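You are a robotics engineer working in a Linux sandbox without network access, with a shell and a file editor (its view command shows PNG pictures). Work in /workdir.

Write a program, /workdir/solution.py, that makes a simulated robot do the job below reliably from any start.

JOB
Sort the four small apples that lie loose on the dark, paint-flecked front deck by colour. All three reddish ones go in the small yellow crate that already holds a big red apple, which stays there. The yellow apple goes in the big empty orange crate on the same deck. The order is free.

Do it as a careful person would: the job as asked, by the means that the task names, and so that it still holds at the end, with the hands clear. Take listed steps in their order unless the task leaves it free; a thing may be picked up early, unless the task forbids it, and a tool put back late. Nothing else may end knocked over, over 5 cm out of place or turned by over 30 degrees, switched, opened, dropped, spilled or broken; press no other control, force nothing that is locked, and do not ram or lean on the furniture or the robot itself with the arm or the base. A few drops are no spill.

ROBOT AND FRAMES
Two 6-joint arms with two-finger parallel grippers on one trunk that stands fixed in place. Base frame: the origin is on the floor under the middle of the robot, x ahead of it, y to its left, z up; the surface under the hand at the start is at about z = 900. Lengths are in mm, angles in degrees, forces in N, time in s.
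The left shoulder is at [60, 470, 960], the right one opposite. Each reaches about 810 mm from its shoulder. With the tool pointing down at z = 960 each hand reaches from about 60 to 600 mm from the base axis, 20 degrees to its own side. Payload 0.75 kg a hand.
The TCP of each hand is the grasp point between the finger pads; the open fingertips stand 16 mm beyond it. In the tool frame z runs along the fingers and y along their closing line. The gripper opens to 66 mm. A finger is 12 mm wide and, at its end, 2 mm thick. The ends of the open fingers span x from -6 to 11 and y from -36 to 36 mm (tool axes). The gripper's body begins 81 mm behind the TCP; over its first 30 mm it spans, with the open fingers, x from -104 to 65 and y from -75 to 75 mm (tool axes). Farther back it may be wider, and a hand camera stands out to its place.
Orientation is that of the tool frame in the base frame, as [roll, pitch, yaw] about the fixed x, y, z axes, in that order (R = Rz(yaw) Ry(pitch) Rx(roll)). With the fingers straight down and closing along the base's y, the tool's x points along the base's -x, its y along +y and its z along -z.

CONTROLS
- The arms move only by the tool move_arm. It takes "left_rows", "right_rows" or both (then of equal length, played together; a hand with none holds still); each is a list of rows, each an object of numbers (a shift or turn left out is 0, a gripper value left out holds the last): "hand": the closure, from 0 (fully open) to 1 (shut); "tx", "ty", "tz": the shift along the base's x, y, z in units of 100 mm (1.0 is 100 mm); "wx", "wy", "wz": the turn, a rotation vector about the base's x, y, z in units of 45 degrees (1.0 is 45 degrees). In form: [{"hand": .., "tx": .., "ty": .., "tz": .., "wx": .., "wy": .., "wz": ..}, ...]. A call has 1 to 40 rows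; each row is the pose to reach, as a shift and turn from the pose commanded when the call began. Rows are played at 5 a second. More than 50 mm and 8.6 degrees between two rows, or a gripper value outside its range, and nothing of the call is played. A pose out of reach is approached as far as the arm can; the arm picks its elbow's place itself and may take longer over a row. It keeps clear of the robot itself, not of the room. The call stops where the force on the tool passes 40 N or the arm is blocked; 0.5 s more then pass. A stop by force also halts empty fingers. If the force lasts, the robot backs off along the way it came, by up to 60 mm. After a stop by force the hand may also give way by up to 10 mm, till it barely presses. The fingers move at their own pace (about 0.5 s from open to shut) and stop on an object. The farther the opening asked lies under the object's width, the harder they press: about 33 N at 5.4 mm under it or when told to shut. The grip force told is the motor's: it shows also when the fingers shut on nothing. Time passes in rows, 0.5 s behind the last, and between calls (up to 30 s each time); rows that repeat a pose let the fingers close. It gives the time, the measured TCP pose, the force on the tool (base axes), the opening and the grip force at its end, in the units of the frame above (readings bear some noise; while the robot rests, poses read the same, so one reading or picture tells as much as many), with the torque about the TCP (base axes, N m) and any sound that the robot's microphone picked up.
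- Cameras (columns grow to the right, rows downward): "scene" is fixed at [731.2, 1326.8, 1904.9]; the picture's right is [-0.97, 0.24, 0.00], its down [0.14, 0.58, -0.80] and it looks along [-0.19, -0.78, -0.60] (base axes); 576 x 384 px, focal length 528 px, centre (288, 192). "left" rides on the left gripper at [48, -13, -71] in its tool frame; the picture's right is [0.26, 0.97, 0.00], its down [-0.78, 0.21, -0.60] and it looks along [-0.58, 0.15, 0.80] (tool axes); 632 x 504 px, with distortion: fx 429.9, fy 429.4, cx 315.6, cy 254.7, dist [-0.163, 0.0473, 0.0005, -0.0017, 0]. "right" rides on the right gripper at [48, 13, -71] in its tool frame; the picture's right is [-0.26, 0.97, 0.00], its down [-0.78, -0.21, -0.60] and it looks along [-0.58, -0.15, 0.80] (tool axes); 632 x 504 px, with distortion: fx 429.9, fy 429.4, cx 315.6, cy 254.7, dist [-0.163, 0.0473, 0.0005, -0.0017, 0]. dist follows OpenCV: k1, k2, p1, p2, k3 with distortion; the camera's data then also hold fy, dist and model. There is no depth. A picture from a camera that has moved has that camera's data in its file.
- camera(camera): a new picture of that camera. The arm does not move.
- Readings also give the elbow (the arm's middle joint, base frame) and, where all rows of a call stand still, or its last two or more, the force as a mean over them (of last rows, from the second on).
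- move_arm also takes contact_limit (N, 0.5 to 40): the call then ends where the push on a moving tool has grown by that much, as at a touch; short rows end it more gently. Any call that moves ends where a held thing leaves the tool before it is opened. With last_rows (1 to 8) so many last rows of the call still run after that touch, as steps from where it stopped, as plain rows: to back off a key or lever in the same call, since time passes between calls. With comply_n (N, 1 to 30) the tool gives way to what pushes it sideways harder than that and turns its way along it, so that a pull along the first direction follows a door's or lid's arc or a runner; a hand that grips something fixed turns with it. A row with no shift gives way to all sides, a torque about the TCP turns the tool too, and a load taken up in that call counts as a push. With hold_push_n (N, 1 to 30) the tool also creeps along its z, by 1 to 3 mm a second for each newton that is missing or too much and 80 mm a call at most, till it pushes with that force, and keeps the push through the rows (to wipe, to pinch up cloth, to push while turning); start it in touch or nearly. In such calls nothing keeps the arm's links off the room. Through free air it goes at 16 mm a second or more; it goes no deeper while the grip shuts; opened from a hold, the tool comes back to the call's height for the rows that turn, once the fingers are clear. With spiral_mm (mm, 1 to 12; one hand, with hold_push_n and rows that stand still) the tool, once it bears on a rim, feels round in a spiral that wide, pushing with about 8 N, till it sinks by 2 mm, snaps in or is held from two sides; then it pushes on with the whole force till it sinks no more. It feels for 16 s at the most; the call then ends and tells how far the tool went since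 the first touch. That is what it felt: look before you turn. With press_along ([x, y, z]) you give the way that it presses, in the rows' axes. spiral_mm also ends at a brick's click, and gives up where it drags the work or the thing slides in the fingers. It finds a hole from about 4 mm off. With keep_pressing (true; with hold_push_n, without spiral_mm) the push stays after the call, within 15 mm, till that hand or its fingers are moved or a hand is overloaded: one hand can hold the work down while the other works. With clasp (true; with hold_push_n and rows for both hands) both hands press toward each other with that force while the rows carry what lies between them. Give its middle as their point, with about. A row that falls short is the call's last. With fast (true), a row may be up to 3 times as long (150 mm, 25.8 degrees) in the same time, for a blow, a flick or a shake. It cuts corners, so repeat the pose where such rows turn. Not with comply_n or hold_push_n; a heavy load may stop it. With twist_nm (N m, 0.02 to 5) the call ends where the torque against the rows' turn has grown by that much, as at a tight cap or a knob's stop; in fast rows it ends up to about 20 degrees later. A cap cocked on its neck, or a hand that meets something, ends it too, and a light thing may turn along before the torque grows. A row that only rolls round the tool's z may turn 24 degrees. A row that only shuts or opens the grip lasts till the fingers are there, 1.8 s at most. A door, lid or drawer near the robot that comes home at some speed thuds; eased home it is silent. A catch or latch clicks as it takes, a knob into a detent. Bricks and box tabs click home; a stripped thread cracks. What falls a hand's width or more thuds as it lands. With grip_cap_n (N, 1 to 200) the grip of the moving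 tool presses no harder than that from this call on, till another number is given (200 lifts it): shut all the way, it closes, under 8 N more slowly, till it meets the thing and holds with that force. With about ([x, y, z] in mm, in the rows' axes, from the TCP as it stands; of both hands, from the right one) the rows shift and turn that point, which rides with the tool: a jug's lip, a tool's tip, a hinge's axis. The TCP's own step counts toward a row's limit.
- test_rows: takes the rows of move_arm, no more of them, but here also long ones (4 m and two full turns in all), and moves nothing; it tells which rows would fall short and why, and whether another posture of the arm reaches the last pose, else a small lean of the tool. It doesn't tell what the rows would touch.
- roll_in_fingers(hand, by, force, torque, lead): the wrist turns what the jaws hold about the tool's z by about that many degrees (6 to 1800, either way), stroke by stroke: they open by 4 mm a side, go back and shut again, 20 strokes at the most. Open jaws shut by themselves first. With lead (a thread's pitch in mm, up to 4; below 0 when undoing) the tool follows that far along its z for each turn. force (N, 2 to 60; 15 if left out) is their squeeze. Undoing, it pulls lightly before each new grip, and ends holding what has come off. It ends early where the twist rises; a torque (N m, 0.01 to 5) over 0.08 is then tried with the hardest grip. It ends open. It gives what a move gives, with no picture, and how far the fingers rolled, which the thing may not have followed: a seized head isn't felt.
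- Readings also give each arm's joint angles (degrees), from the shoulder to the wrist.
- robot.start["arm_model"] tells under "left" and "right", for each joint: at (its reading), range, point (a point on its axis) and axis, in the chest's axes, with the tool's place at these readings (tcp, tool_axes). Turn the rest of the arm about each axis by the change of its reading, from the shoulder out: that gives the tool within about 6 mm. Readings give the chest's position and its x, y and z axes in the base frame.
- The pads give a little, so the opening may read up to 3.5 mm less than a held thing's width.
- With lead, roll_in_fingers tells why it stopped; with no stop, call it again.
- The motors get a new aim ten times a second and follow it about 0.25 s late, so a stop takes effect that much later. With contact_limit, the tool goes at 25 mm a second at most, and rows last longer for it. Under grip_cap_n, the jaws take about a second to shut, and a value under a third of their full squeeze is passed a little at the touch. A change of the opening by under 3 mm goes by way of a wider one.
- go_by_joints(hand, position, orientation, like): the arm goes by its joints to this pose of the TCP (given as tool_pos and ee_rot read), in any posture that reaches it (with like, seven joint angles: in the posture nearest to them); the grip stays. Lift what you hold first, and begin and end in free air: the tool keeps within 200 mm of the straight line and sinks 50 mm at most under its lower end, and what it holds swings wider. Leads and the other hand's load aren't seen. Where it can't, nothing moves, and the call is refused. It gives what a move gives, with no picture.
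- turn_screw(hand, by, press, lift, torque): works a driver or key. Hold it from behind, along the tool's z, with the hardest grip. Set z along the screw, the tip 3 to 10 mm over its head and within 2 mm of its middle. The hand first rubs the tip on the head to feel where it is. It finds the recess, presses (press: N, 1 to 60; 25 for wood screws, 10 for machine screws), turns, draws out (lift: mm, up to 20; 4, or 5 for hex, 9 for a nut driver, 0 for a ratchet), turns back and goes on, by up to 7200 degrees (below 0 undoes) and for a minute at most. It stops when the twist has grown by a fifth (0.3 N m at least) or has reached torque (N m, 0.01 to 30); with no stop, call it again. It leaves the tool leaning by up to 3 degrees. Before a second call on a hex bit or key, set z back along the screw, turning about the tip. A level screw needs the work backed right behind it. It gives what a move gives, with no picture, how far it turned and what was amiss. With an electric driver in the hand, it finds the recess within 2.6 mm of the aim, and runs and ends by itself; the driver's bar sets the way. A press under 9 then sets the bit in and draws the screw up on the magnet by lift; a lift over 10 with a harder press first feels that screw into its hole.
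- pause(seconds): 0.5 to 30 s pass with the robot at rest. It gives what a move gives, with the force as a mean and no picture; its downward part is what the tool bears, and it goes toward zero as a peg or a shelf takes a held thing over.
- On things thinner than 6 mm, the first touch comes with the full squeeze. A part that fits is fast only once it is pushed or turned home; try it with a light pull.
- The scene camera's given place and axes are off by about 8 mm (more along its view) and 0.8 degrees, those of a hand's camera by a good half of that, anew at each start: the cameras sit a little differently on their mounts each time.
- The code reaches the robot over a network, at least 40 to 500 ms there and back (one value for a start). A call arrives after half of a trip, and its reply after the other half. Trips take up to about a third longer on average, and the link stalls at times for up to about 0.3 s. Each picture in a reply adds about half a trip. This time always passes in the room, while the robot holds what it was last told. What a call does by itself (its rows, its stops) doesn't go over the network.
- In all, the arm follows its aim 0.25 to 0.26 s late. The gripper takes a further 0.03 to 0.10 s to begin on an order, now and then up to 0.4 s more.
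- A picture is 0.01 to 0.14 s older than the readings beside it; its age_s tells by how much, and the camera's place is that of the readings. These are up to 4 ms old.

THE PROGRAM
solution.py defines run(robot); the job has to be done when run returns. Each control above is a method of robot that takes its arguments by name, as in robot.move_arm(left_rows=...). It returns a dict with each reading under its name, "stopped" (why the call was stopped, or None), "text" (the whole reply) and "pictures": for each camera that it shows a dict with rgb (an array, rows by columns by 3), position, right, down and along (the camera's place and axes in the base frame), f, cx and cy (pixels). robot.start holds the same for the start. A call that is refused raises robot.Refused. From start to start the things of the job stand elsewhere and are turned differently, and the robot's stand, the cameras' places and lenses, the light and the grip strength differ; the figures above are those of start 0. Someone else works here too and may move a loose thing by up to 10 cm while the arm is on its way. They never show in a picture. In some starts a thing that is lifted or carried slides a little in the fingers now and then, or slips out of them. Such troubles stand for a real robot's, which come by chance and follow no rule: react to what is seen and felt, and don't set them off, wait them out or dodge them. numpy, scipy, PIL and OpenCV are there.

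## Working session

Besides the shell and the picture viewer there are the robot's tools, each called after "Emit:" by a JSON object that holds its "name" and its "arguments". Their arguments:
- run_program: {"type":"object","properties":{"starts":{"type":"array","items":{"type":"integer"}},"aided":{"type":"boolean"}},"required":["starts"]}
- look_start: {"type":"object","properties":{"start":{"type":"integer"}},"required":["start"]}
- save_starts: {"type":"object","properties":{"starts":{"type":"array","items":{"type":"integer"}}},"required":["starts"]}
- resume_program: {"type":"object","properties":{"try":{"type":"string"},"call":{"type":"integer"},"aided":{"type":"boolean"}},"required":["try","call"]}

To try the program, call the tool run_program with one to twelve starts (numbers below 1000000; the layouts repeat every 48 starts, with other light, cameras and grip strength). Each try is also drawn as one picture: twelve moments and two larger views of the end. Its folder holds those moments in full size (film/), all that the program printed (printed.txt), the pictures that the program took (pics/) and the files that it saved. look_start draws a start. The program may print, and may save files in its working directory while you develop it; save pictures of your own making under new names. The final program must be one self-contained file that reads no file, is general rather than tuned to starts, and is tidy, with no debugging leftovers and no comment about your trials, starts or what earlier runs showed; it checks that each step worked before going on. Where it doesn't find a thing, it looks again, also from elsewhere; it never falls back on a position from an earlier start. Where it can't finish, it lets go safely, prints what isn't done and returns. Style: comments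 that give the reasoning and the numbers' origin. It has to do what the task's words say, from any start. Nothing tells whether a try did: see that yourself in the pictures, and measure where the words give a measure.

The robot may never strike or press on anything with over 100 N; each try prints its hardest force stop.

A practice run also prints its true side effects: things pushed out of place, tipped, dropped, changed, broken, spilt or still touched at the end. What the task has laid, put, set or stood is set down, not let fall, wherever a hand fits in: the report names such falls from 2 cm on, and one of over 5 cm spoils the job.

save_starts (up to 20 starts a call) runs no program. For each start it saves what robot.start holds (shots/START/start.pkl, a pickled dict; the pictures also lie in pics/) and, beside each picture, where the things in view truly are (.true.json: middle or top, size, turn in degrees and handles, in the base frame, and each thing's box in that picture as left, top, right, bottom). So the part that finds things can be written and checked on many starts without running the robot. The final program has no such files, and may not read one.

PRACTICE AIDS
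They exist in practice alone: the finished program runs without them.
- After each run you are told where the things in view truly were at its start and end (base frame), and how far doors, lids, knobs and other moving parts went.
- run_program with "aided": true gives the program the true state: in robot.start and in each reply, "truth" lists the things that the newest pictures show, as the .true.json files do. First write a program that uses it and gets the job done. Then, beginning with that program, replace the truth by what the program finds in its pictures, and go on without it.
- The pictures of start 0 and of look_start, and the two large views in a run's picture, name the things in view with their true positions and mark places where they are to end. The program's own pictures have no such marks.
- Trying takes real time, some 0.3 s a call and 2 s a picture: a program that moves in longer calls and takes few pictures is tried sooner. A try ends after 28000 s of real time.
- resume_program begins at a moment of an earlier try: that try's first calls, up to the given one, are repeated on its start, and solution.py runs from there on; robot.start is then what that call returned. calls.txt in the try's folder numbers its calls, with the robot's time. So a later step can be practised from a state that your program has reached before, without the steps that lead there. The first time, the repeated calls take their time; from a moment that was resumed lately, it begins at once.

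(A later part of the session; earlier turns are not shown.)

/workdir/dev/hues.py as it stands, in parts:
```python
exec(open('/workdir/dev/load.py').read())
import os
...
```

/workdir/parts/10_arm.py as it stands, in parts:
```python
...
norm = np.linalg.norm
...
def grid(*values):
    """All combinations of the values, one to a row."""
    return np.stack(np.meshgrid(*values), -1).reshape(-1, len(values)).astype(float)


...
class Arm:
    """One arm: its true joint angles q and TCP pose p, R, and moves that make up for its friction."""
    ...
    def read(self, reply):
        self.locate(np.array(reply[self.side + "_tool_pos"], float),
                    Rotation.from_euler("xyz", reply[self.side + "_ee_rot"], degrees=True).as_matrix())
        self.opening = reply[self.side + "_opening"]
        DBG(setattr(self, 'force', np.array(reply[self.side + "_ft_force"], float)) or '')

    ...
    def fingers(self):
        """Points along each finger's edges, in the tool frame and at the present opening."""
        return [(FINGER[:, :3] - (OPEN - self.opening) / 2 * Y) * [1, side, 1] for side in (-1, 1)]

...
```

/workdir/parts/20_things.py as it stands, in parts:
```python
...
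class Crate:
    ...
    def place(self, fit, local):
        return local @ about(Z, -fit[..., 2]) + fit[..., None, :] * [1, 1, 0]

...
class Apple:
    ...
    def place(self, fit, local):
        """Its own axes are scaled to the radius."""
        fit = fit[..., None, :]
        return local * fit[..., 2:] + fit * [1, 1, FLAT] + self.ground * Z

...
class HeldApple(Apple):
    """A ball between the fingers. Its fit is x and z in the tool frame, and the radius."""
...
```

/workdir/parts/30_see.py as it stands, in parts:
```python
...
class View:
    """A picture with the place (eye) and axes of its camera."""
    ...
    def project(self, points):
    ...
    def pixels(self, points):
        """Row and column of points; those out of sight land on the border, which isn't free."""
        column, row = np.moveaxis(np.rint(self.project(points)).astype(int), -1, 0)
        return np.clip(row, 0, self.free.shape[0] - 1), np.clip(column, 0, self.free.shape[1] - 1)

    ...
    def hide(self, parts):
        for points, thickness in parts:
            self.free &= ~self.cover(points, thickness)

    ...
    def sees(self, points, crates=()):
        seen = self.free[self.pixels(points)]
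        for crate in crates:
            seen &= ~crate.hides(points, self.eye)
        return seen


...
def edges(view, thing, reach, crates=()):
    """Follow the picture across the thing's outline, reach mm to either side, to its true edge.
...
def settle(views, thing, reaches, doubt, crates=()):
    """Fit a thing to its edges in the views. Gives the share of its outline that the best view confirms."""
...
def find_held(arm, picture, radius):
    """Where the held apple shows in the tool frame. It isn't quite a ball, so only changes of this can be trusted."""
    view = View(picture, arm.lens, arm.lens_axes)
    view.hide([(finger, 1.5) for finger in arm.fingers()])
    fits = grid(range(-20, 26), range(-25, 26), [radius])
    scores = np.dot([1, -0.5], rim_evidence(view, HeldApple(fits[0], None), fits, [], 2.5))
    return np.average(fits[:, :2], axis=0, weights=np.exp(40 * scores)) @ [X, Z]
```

```bash
cd /workdir && cat > /tmp/ht.py <<'E'
exec(open('/workdir/dev/load.py').read())
def edge_evidence(view, rim, crates, tolerance):
    uv = view.project(rim)
    run = np.roll(uv, 1, axis=1) - np.roll(uv, -1, axis=1)
    gaps = view.edge_gaps
    bearing = np.rint(np.arctan2(-run[..., 0], run[..., 1]) / np.pi * len(gaps)).astype(int) % len(gaps)
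    near = np.hypot(1.2, tolerance * view.focal[0] / norm(rim - view.eye, axis=-1))
    edge, seen = np.clip(2 - gaps[bearing, *view.pixels(rim)] / (0.7 * near), 0, 1), view.sees(rim, crates)
    return (seen * edge).mean(-1), (seen * (1 - edge)).mean(-1)
def held_view(arm, picture):
    view = View(picture, arm.lens, arm.lens_axes)
    view.hide([(finger, 1.5) for finger in arm.fingers()])
    return view
def held_outline(view, radius):
    apple = HeldApple([3,3, radius], None)
    settle([view], apple, (15, 10, 6), [10, 10, 0.1])
    local, _, _, bulge = edges(view, apple, 6)
    return apple.place(apple.fit, local * (1 + bulge / radius)[:, None]),apple.fit
def find_slide(view, outline,tol):
    slides = grid(range(-20, 21), [0], range(-20, 21))
    scores = edge_evidence(view, outline + slides[:, None], [], tol)[0]
    return np.average(slides, axis=0, weights=np.exp(40*scores)),scores.max()
out=[]
for f in sorted(glob.glob('/tmp/held/*')):
  for g in pickle.load(open(f,'rb')):
    a=Arm.__new__(Arm);a.lens,a.lens_axes=g['lens'],g['axes'];r={58:30,60:32,61:32,66:33}[g['size']]
    pic,a.opening,t0=g['shots'][0];O,fit=held_outline(held_view(a,pic),r);f0=find_held(a,pic,r)
    for i,(pic,a.opening,t) in enumerate(g['shots'][1:]):
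        v=held_view(a,pic);s=[find_slide(v,O,tol) for tol in(.6,1,1.6)]
        out.append((g['run'],g['size'],i+1,len(O),t-t0,find_held(a,pic,r)-f0,[x[0] for x in s],s[1][1],fit[:2]-t0[[0,2]]))
pickle.dump(out,open('/tmp/ht.pkl','wb'))
E
python /tmp/ht.py; cat > /tmp/ht2.py <<'E'
import pickle,numpy as np
np.set_printoptions(suppress=True,precision=1,linewidth=200);norm=np.linalg.norm
o=pickle.load(open('/tmp/ht.pkl','rb'));T=np.array([x[4] for x in o])*[1,0,1];old=np.array([x[5] for x in o]);new=np.array([x[6] for x in o])
print(len(o),np.percentile([x[3] for x in o],[0,1,50]))
for n,e in(('old',old),*[(k,new[:,k]) for k in range(3)]):print(n,np.percentile(norm(e-T,axis=1),[50,90,99,100]),np.percentile(norm(e,axis=1),[50,90,95,99,100]),(norm(e,axis=1)>3.5).sum())
for x in o:
    if norm(x[4][[0,2]])>5.5 or norm(x[6][1])>2.5 or x[7]<.5:print(*x[:6],*x[6],'%.2f'%x[7])
for s in(58,60,61,66):e=np.array([x[8] for x in o if x[1]==s and x[2]==1]);print(s,e.mean(0),e.std(0),np.abs(e-e.mean(0)).max(0))
E
python /tmp/ht2.py
```

```text
916 [22. 24. 37.]
old [ 1.2  4.4 13.4 32.5] [ 0.5  4.4  6.7 15.8 32.1] 118
0 [ 1.   3.8  9.4 10.4] [ 0.2  2.5  4.3 10.5 17.4] 62
1 [ 1.1  3.9  9.5 11. ] [ 0.4  2.7  4.8 10.4 16.2] 68
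2 [ 1.2  4.   9.7 10.8] [ 0.5  2.5  5.1 10.3 17.2] 69
015_start101 58.0 2 38 [ 4.5 -0.3 11.4] [ 3.7  0.  10.1] [ 3.  0. 10.] [3.  0.  9.8] [3.  0.  9.9] 0.90
015_start101 58.0 3 38 [ 4.8 -0.5 11.1] [3.5 0.  9.6] [ 3.  0. 10.] [ 3.1  0.  10. ] [3.1 0.  9.7] 0.89
015_start101 58.0 4 38 [ 5.2 -1.  11.1] [ 3.6  0.  10. ] [ 3.  0. 10.] [3.1 0.  9.9] [ 2.7  0.  10.4] 0.84
015_start101 61.0 2 34 [11.1 -1.2 11.1] [ 9.3  0.  12.8] [ 9.6  0.  10.1] [9.7 0.  8.4] [9.3 0.  7.2] 0.48
015_start101 61.0 3 34 [10.  -0.8 11.6] [ 9.3  0.  13.6] [10.3  0.  14. ] [10.   0.  12.7] [9.4 0.  9.3] 0.49
015_start101 61.0 4 34 [10.5 -1.  11.3] [ 9.4  0.  13.6] [10.1  0.  10.7] [10.1  0.  11.4] [10.   0.  11.8] 0.50
015_start50 58.0 3 38 [ 2.   0.3 -7.1] [ 1.2  0.  -8. ] [ 0.  0. -7.] [ 0.2  0.  -6.9] [ 0.1  0.  -6.5] 0.87
015_start50 61.0 2 35 [ 0.8  1.1 -6.3] [ 1.3  0.  -5.5] [ 2.   0.  -4.9] [ 1.9  0.  -4.5] [ 2.   0.  -4.2] 0.89
015_start50 61.0 3 35 [ 1.3  1.8 -6.3] [ 1.3  0.  -5.1] [ 2.   0.  -4.5] [ 1.9  0.  -4.4] [ 2.   0.  -4.6] 0.87
015_start50 61.0 4 35 [ 1.6  1.  -9.6] [ 1.5  0.  -7.1] [ 2.3  0.  -7.1] [ 2.3  0.  -7.3] [ 1.9  0.  -7.2] 0.62
015_start96 60.0 2 38 [-3.1 -1.8 -3.5] [-1.3  0.  -6.8] [-2.  0. -4.] [-2.   0.  -4.3] [-2.   0.  -4.2] 0.92
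015_start96 60.0 3 38 [-3.  -1.9 -3.6] [-1.3  0.  -6.1] [-2.  0. -4.] [-2.   0.  -4.4] [-2.   0.  -4.3] 0.91
015_start96 60.0 4 38 [-3.  -3.  -8.5] [-1.4  0.  -9.5] [-2.   0.  -8.2] [-2.2  0.  -8.3] [-2.2  0.  -8.2] 0.84
015_start98 66.0 3 39 [-0.5  3.1  1.9] [-3.6  0.   4.7] [-0.5  0.   2.8] [-0.8  0.   3.1] [-1.   0.   3.7] 0.77
015_start99 66.0 3 43 [-1.9  1.   0.4] [-7.3  0.   5.8] [ 0.6  0.  -0.2] [-1.   0.   0.9] [-5.5  0.   3.2] 0.49
016_start100 61.0 3 37 [ 1.8  2.2 -0.5] [-9.8  0.   3.5] [-2.8  0.   0.1] [-4.8  0.   1.3] [-5.5  0.   1.4] 0.55
016_start100 66.0 3 41 [-1.5 -3.7 -4.2] [-1.4  0.  -3.8] [-1.  0. -4.] [-0.9  0.  -3.6] [-0.7  0.  -3.9] 0.90
016_start102 61.0 3 37 [ 0.3 -1.1 -2.6] [-24.2   0.  -11.8] [-0.8  0.   0.7] [ 0.8  0.  -0.5] [ 1.   0.  -0.3] 0.43
016_start105 60.0 3 24 [-1.2 -0.6 -2.4] [-0.9  0.  -0.6] [-0.4  0.  -1. ] [-0.7  0.  -1. ] [-0.8  0.  -1. ] 0.45
016_start105 66.0 3 43 [ 0.9  0.1 -1.1] [-14.4   0.   -1.4] [ 0.6  0.  -1.4] [-4.1  0.  -1.2] [-8.7  0.  -1.5] 0.50
016_start107 61.0 3 36 [ 0.7 -1.9 -2.4] [ 6.5  0.  -4.5] [ 2.9  0.  -1.7] [ 4.4  0.  -2.6] [ 5.3  0.  -3.3] 0.46
016_start111 60.0 3 36 [-0.3 -0.5 -0.3] [-15.4   0.  -22.7] [-2.   0.  -6.3] [ 0.3  0.  -8.7] [ 0.8  0.  -8.8] 0.34
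016_start112 66.0 2 41 [-0.3  3.4  1.2] [-0.7  0.   1.9] [-0.6  0.   3.7] [-0.8  0.   5.4] [-0.6  0.   5.6] 0.65
016_start115 60.0 1 22 [ 0. -0. -0.] [0.1 0.  0.4] [-0.4  0.  -1.3] [-3.8  0.  -6.8] [ -1.6   0.  -10. ] 0.76
016_start115 60.0 2 22 [ 2.9 -0.2  1.2] [0.2 0.  0.4] [0.5 0.  0.1] [ 2.4  0.  -1.4] [ 1.4  0.  -1. ] 0.49
016_start115 60.0 3 22 [2.2 0.3 1.1] [0.5 0.  1.9] [ 5.3  0.  -3.2] [ 6.1  0.  -4. ] [ 5.   0.  -3.5] 0.44
016_start97 60.0 3 36 [ 5.7  6.2 -1.4] [ 0.5  0.  -1. ] [ 0.2  0.  -0.9] [ 0.7  0.  -1.3] [ 0.4  0.  -0.7] 0.93
016_start97 60.0 5 36 [2.9 0.1 0.1] [ 2.8  0.  -8.2] [-6.   0.   4.4] [-5.7  0.   4.1] [-5.   0.   3.5] 0.36
016_start97 61.0 2 37 [ 9.5 -4.5  1.7] [-0.3  0.   0.4] [-0.1  0.   0.1] [-0.4  0.   0.4] [-0.3  0.   0.4] 0.92
016_start97 61.0 3 37 [ 9.5 -4.   1.1] [-0.1  0.   0.2] [-0.1  0.   0.1] [-0.4  0.   0.1] [-0.4  0.   0.3] 0.92
016_start97 61.0 4 37 [10.  -4.   1.7] [-0.2  0.   0.2] [-0.3  0.   0.3] [-0.4  0.   0.3] [-0.4  0.   0.4] 0.92
016_start97 61.0 5 37 [ 9.  -4.9  1.2] [-0.1  0.   0.3] [-0.1  0.   0.1] [-0.4  0.   0.2] [-0.4  0.   0.3] 0.92
016_start97 61.0 6 37 [ 9.5 -4.6  1.5] [-0.2  0.   0.4] [-0.   0.   0.2] [-0.3  0.  -0.1] [-0.1  0.   0.2] 0.94
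016_start97 61.0 7 37 [ 9.8 -4.7  2. ] [-0.1  0.   0.4] [-0.   0.   0.1] [-0.3  0.   0.3] [-0.4  0.   0.4] 0.92
016_start97 61.0 8 37 [ 0.9 -0.8 -3.1] [ 2.3  0.  -5.4] [ 2.   0.  -4.7] [ 1.9  0.  -4.6] [ 2.   0.  -4.8] 0.92
016_start97 61.0 9 37 [ 0.4 -0.3 -3.4] [ 2.2  0.  -5.1] [ 2.   0.  -4.6] [ 1.8  0.  -4.4] [ 2.1  0.  -4.9] 0.87
016_start97 61.0 10 37 [ 1.8 -0.1 -7.8] [ 3.1  0.  -8.9] [ 3.   0.  -7.7] [ 2.8  0.  -7.4] [ 2.4  0.  -7.2] 0.89
016_start97 66.0 2 35 [ 5.3 -4.   3.6] [ 1.3  0.  -1.6] [-0.   0.   0.4] [-0.2  0.   1.2] [-0.3  0.   2.5] 0.65
016_start97 66.0 3 35 [ 5.  -3.2  2.5] [-0.  0.  0.] [-0.   0.   1.8] [-0.3  0.   2. ] [-0.2  0.   1.8] 0.67
019_start101 58.0 2 40 [ 0.1 -0.4  7.9] [-0.2  0.   5.7] [-0.9  0.   6.9] [-0.6  0.   6.5] [-1.1  0.   6.3] 0.84
019_start101 58.0 3 40 [ 0.4 -0.7  7.3] [-0.   0.   5.9] [-0.7  0.   6.6] [-0.6  0.   6.3] [-0.8  0.   6.1] 0.92
019_start101 58.0 4 40 [ 1.4 -0.5  7.8] [-0.2  0.   6.3] [-0.7  0.   6.7] [-0.4  0.   6.4] [-1.2  0.   6.6] 0.83
019_start101 61.0 2 39 [ 7.2 -0.2 13.1] [ 6.3  0.  14. ] [ 7.   0.  13.3] [ 7.   0.  14.1] [ 6.4  0.  16. ] 0.56
019_start101 61.0 3 39 [ 7.3  0.3 12.8] [ 6.3  0.  12.9] [ 7.   0.  12.4] [ 7.   0.  12.2] [ 6.1  0.  12.9] 0.66
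019_start101 61.0 4 39 [ 6.9 -0.2 12.6] [ 6.1  0.  13.7] [ 7.   0.  12.4] [ 6.5  0.  13. ] [ 6.1  0.  13.6] 0.61
019_start120 61.0 3 35 [-0.5 -0.2 -0.7] [  5.1   0.  -22.4] [ -2.5   0.  -10.5] [ -3.8   0.  -11.2] [ -3.2   0.  -10.6] 0.27
019_start193 60.0 2 32 [ 2.4  1.2 -7.4] [ 2.6  0.  -8.1] [ 2.9  0.  -7. ] [ 2.9  0.  -7.4] [ 2.9  0.  -7.7] 0.84
019_start193 60.0 3 32 [ 3.   0.8 -7.1] [ 2.4  0.  -7.9] [ 3.  0. -7.] [ 2.9  0.  -7.4] [ 2.5  0.  -7.2] 0.85
019_start193 60.0 4 32 [ 2.7  1.1 -7.3] [ 2.1  0.  -6.7] [ 3.  0. -7.] [ 2.9  0.  -7.4] [ 2.8  0.  -7.2] 0.86
019_start193 61.0 2 37 [-7.2 -2.2 -5.4] [-2.   0.  -3.4] [-2.  0. -3.] [-1.7  0.  -3.3] [-1.8  0.  -3. ] 0.90
019_start193 61.0 3 37 [-6.3 -2.  -4.3] [-2.   0.  -3.7] [-2.  0. -3.] [-1.9  0.  -3.4] [-1.9  0.  -3. ] 0.92
019_start193 61.0 4 37 [-6.7 -1.6 -4.8] [-1.7  0.  -3.5] [-2.  0. -3.] [-1.9  0.  -3. ] [-1.9  0.  -2.7] 0.92
019_start24 60.0 3 37 [ 1.1 -1.9 -0.2] [-15.8   0.  -27.9] [-0.9  0.   0.8] [-0.9  0.   0.7] [ 0.1  0.  -0.3] 0.24
019_start24 61.0 2 36 [-3.1  0.2 -4.9] [ 0.1  0.  -0.7] [-0.1  0.   0.1] [-0.2  0.   0.5] [-0.2  0.   0.6] 0.97
019_start337 60.0 3 27 [-1.3  1.9  1. ] [-0.2  0.  -0.9] [ 0.7  0.  -2.9] [ 0.9  0.  -2.5] [ 0.9  0.  -3. ] 0.74
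019_start337 61.0 3 37 [ 2.4 -0.4  1.7] [  3.2   0.  -18.7] [ 2.9  0.  -7.7] [ 2.6  0.  -8.5] [ 0.2  0.  -8.8] 0.26
019_start337 66.0 2 41 [-2.2 -1.9 -3. ] [-3.3  0.  -3.8] [-3.   0.  -3.1] [-2.7  0.  -3.8] [-2.6  0.  -3.8] 0.88
019_start337 66.0 3 41 [-2.2 -2.4 -3. ] [-3.4  0.  -3.5] [-3.   0.  -3.2] [-2.8  0.  -3.9] [-2.6  0.  -4. ] 0.91
019_start337 66.0 4 41 [-1.9 -1.9 -3.3] [-3.3  0.  -3.8] [-3.   0.  -3.1] [-2.8  0.  -4. ] [-2.6  0.  -4.1] 0.88
019_start72 61.0 3 33 [-1.  -0.7 -2.5] [ 0.   0.  -0.5] [-1.2  0.   1.1] [-2.1  0.   1.6] [-3.   0.   2.3] 0.56
019_start74 61.0 3 39 [ 2.  -2.9 -0.3] [-3.   0.   0.7] [-1.1  0.   1.7] [-0.9  0.   1.4] [1.1 0.  0. ] 0.28
019_start98 58.0 2 39 [ 0.6 -0.8 -2.8] [ 0.8  0.  -3.8] [ 0.  0. -3.] [ 0.   0.  -2.9] [-0.2  0.  -2.6] 0.90
019_start98 58.0 4 39 [ 0.7 -1.1 -3.1] [ 0.9  0.  -4.2] [-0.  0. -3.] [ 0.1  0.  -2.7] [-0.3  0.  -2.4] 0.91
019_start98 61.0 2 38 [ 0.4  1.1 -4.9] [ 1.4  0.  -4.9] [ 1.  0. -4.] [ 1.2  0.  -4.2] [ 1.2  0.  -4. ] 0.89
019_start98 61.0 3 38 [ 0.6  0.9 -4.1] [ 1.5  0.  -4.9] [ 1.   0.  -3.9] [ 1.4  0.  -4.2] [ 1.2  0.  -3.8] 0.90
019_start98 61.0 4 38 [ 1.2  0.9 -4.6] [ 1.1  0.  -4.4] [ 1.  0. -4.] [ 0.8  0.  -3.9] [ 0.7  0.  -3.8] 0.90
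020_start144 61.0 2 37 [-0.5 -1.8  0.5] [-0.3  0.  -0.1] [ 0.   0.  -2.9] [ 0.   0.  -3.2] [ 0.3  0.  -2.3] 0.71
020_start144 61.0 3 37 [-0.6 -0.8  0.3] [0.3 0.  3.1] [-0.1  0.   2.5] [-0.4  0.   4.8] [-0.4  0.   6.5] 0.65
020_start156 61.0 3 35 [-1.2 -2.5 -2.7] [-1.2  0.  -2.1] [-2.  0. -2.] [-1.7  0.  -2.5] [-1.4  0.  -2.4] 0.94
020_start158 58.0 2 37 [ 8.8  0.9 -5.2] [ 5.6  0.  -5.1] [ 5.   0.  -3.9] [ 4.7  0.  -3.7] [ 4.6  0.  -3.9] 0.84
020_start158 58.0 3 37 [ 8.7  2.1 -5.2] [ 6.1  0.  -5.6] [ 5.   0.  -3.8] [ 5.   0.  -3.9] [ 4.8  0.  -3.9] 0.86
020_start158 58.0 4 37 [14.4  2.5 -8.9] [ 9.7  0.  -8.1] [ 9.5  0.  -7.5] [ 9.5  0.  -7.3] [ 9.3  0.  -7.5] 0.78
021_start106 61.0 3 34 [ 0.6 -1.2  0.2] [-0.2  0.   1.1] [-0.1  0.   2.1] [-0.2  0.   3. ] [-0.2  0.   3. ] 0.65
021_start110 61.0 2 42 [-6.2  0.9 -1.6] [-2.   0.   4.6] [0.  0.  0.2] [0.1 0.  0.6] [-0.1  0.   0.8] 0.74
021_start110 61.0 3 42 [-5.6  0.6 -1.7] [-2.   0.   5.4] [0.  0.  0.3] [-0.   0.   0.3] [0.  0.  0.8] 0.73
021_start110 61.0 4 42 [-5.9  0.3 -1.6] [-0.7  0.   3. ] [0.  0.  0.7] [ 0.2  0.  -0.1] [-0.1  0.  -0.2] 0.76
021_start110 61.0 5 42 [-5.6  0.5 -1.5] [-1.6  0.   4.9] [0. 0. 0.] [ 0.2  0.  -0.4] [-0.1  0.  -0.1] 0.75
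021_start110 61.0 6 42 [-6.4  1.  -0.9] [-1.3  0.   4.2] [0.  0.  0.5] [0.2 0.  0.1] [-0.   0.  -0.2] 0.79
021_start110 61.0 7 42 [-6.5  1.2 -1.4] [-2.   0.   4.4] [-0.   0.   0.2] [0.  0.  0.8] [0.2 0.  1.4] 0.75
021_start110 66.0 3 43 [-10.1   5.1   0.4] [-0.1  0.   0.8] [-0.  0.  0.] [0.1 0.  0. ] [-0.1  0.  -0.1] 0.91
021_start110 66.0 5 43 [-9.9  3.3  0.2] [-0.1  0.   0.6] [-0.  0.  0.] [-0.2  0.   0.3] [-0.1  0.   0.2] 0.89
021_start110 66.0 6 43 [7.7 2.3 0.7] [-0.1  0.   0.5] [-0.1  0.   0.1] [-0.4  0.   0.4] [0.  0.  0.1] 0.91
021_start110 66.0 7 43 [5.5 0.3 0.8] [-0.2  0.   0.2] [-0.1  0.   0.1] [-0.3  0.   0.2] [-0.2  0.  -0.1] 0.91
021_start68 61.0 3 34 [ 1.6 -1.   0.1] [0.2 0.  1.7] [-1.   0.   3.9] [-1.  0.  8.] [-0.7  0.   7.3] 0.60
021_start69 61.0 2 38 [-2.7 -7.3 -6.2] [-0.4  0.   0.6] [-0.   0.   0.1] [-0.2  0.   0.1] [-0.1  0.   0.1] 0.98
021_start69 61.0 3 38 [-2.  -7.7 -6.4] [-0.3  0.   0.8] [-0.2  0.   0.2] [-0.4  0.   0.4] [-0.1  0.   0.3] 0.94
021_start69 66.0 2 40 [-4.   8.1 -4. ] [ 0.1  0.  -0.1] [-0.  0.  0.] [-0.2  0.   0.1] [0.  0.  0.1] 0.96
021_start69 66.0 3 40 [-5.2  7.6 -3.4] [ 0.1  0.  -0.1] [-0.  0.  0.] [-0.  0. -0.] [-0.   0.   0.1] 0.96
021_start70 61.0 2 30 [-4.2 -0.2  4.2] [0.6 0.  1.6] [0.6 0.  2.6] [0.8 0.  3. ] [1.1 0.  2.3] 0.52
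021_start70 61.0 3 30 [-3.8  1.1  4.7] [0.3 0.  4.4] [-0.   0.   0.9] [0.7 0.  2.8] [0.8 0.  3.8] 0.49
021_start73 61.0 3 35 [-0.3 -0.4  0.4] [-0.2  0.   1.3] [-0.  0.  4.] [-0.2  0.   4.8] [0.  0.  8.9] 0.71
021_start76 61.0 2 24 [ 3.3 -5.1 -4.6] [0.  0.  0.8] [0.8 0.  1.2] [0.7 0.  2.2] [1.  0.  1.6] 0.46
021_start76 61.0 3 24 [ 3.6 -5.3 -4.1] [-0.3  0.   0.6] [0.1 0.  0.2] [0.3 0.  1.1] [0.1 0.  1.6] 0.45
021_start79 58.0 2 39 [ 1.3 -0.3 -4.2] [ 0.7  0.  -5.6] [ 0.   0.  -4.1] [ 0.  0. -4.] [-0.   0.  -4.1] 0.83
021_start79 58.0 3 39 [ 1.6 -2.2 -4.9] [ 1.   0.  -6.7] [ 0.   0.  -5.8] [ 0.3  0.  -5.9] [ 0.2  0.  -4.6] 0.79
021_start79 58.0 4 39 [ 1.6 -1.8 -6.2] [ 0.7  0.  -5.4] [-0.   0.  -3.9] [ 0.2  0.  -4. ] [ 0.3  0.  -4.4] 0.81
021_start79 60.0 2 35 [ 1.6  1.2 -2.1] [-0.6  0.  -5.2] [-0.5  0.  -2.2] [-0.1  0.  -3.9] [-0.2  0.  -3.9] 0.92
021_start96 58.0 3 40 [ 1.8 -1.2 -4. ] [ 1.3  0.  -4. ] [ 1.   0.  -3.1] [ 1.   0.  -3.1] [ 1.2  0.  -3.1] 0.89
021_start96 61.0 2 35 [1.5 0.1 0.7] [0.8 0.  2.5] [0.  0.  5.4] [0.3 0.  3. ] [-0.1  0.   4.4] 0.75
021_start96 66.0 3 41 [-0.4 -0.   4. ] [-4.   0.   3.9] [0.5 0.  2.6] [0.4 0.  2.9] [-0.1  0.   3. ] 0.58
022_start105 58.0 2 38 [ 1.  -1.2  1.6] [ 3.1  0.  -2.9] [ 3.   0.  -1.5] [ 3.   0.  -1.2] [ 2.7  0.  -0.9] 0.79
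022_start105 58.0 3 38 [ 1.9 -1.   0.9] [ 3.2  0.  -2.3] [ 3.   0.  -1.5] [ 2.9  0.  -1. ] [ 2.4  0.  -0.4] 0.72
022_start105 58.0 4 38 [ 2.  -1.3  1.1] [ 3.2  0.  -2.1] [ 3.   0.  -1.1] [ 3.   0.  -0.9] [ 2.5  0.  -0.3] 0.73
022_start105 58.0 5 38 [ 1.7 -0.9  1.4] [ 3.1  0.  -2.7] [ 3.   0.  -1.4] [ 3.  0. -1.] [ 2.4  0.  -0.3] 0.73
022_start105 58.0 6 38 [ 2.3 -1.1  1. ] [ 3.1  0.  -2.7] [ 3.  0. -1.] [ 3.   0.  -0.9] [ 2.4  0.  -0.2] 0.76
022_start105 58.0 7 38 [ 5.9 -0.7  2.2] [ 7.1  0.  -1.6] [6.2 0.  0.6] [ 7.4  0.  -0.5] [5.6 0.  1.1] 0.62
022_start105 60.0 4 24 [ 0.3 -0.8 -3.1] [ 0.3  0.  -0.8] [-0.5  0.  -2.9] [ 0.   0.  -2.7] [-0.3  0.  -2. ] 0.42
022_start108 58.0 2 40 [ 0.6 -3.5 -8.6] [-0.4  0.  -6.5] [-1.   0.  -6.8] [-1.5  0.  -5.7] [-1.9  0.  -4.9] 0.80
022_start108 58.0 3 40 [ 0.1 -3.5 -8.2] [-0.3  0.  -6.1] [-1.1  0.  -5.9] [-1.6  0.  -5. ] [-1.8  0.  -4.6] 0.77
022_start108 58.0 4 40 [ 1.7 -3.  -8.9] [-0.2  0.  -6.6] [-1.   0.  -7.2] [-1.2  0.  -7.3] [-1.8  0.  -5.4] 0.83
022_start108 58.0 5 40 [ 0.9 -3.  -8.6] [-0.3  0.  -6.4] [-1.   0.  -6.6] [-1.5  0.  -5.4] [-1.8  0.  -5. ] 0.79
022_start108 58.0 6 40 [ 1.3 -2.8 -8.6] [-0.3  0.  -6.7] [-1.   0.  -6.7] [-1.4  0.  -6. ] [-1.9  0.  -4.9] 0.82
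022_start108 58.0 7 40 [-1.8 -2.9 -7.2] [-0.4  0.  -5.3] [-1.   0.  -6.7] [-1.5  0.  -5.4] [-1.8  0.  -4.7] 0.75
022_start217 66.0 3 41 [-0.6 -0.7 -0.6] [-0.6  0.  -9.3] [-3.6  0.   2. ] [-3.3  0.   1.5] [-4.3  0.   1.5] 0.32
022_start218 60.0 2 34 [ 0.5  2.3 -1.4] [0.2 0.  3.1] [-0.   0.   2.7] [0.  0.  2.7] [0.3 0.  2.3] 0.78
022_start218 60.0 3 34 [ 0.4  1.9 -1. ] [-0.1  0.   3.3] [-0.   0.   2.7] [-0.2  0.   2.8] [-0.4  0.   3. ] 0.82
022_start218 66.0 2 41 [-5.   2.  -2.4] [-0.  0. -0.] [-0.   0.   0.1] [-0.   0.   0.6] [-0.1  0.   0.5] 0.96
022_start219 61.0 3 35 [ 0.7  1.3 -0.4] [0.2 0.  3.1] [-0.4  0.   2.5] [-0.4  0.   4.7] [ 0.2  0.  -1.1] 0.62
022_start220 61.0 2 24 [ 2.2 -4.8 -5.7] [ 1.3  0.  -1.9] [  1.9   0.  -10.8] [  2.2   0.  -11.5] [ 1.9  0.  -5.1] 0.53
022_start220 61.0 3 24 [ 2.8 -4.2 -5.9] [ 1.   0.  -1.4] [ 1.3  0.  -0.8] [1.9 0.  0.3] [2.2 0.  0.7] 0.52
022_start220 66.0 3 41 [ 1.6  2.3 -1.2] [-4.8  0.   0.8] [-1.6  0.   1.9] [-1.3  0.   1.5] [-1.2  0.   1.3] 0.35
022_start222 60.0 2 37 [-0.6  1.  -3.2] [ 1.2  0.  -3.9] [ 1.  0. -3.] [ 0.6  0.  -2.8] [ 0.4  0.  -2.7] 0.92
022_start222 60.0 3 37 [-1.   1.6 -2.8] [ 1.2  0.  -3.9] [ 1.  0. -3.] [ 0.6  0.  -2.9] [ 0.3  0.  -2.6] 0.92
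022_start222 60.0 4 37 [-1.   1.3 -3.6] [ 1.2  0.  -3.7] [ 0.9  0.  -3. ] [ 0.4  0.  -2.7] [ 0.3  0.  -2.5] 0.93
022_start222 66.0 3 42 [ 1.  -0.4 -0.3] [ 15.3   0.  -18.5] [ 1.1  0.  -3.5] [ 1.4  0.  -4.1] [ 4.9  0.  -6.9] 0.20
022_start223 66.0 3 41 [-0.9  2.3  0.1] [-8.2  0.  -3.8] [-0.4  0.   0.6] [-0.5  0.   1. ] [-0.6  0.   2.1] 0.46
022_start241 60.0 2 23 [-0.4  1.5  0.2] [ 0.2  0.  -0.6] [ 0.9  0.  -2.7] [ 1.1  0.  -4.2] [ 0.9  0.  -2.7] 0.69
022_start241 61.0 3 38 [ 0.8 -0.3 -0.2] [ -4.5   0.  -13.6] [-1.3  0.  -2.5] [-4.7  0.   0.4] [-7.9  0.   3.3] 0.28
58 [ 0.7 -0.9] [2.1 2.3] [6.5 7.3]
60 [-3.4 -0.5] [3.2 3.1] [ 7. 10.]
61 [-3.3 -2.5] [2.7 4.2] [ 7.5 16.8]
66 [1.5 0.1] [2.6 4.2] [ 5.9 14.3]
```

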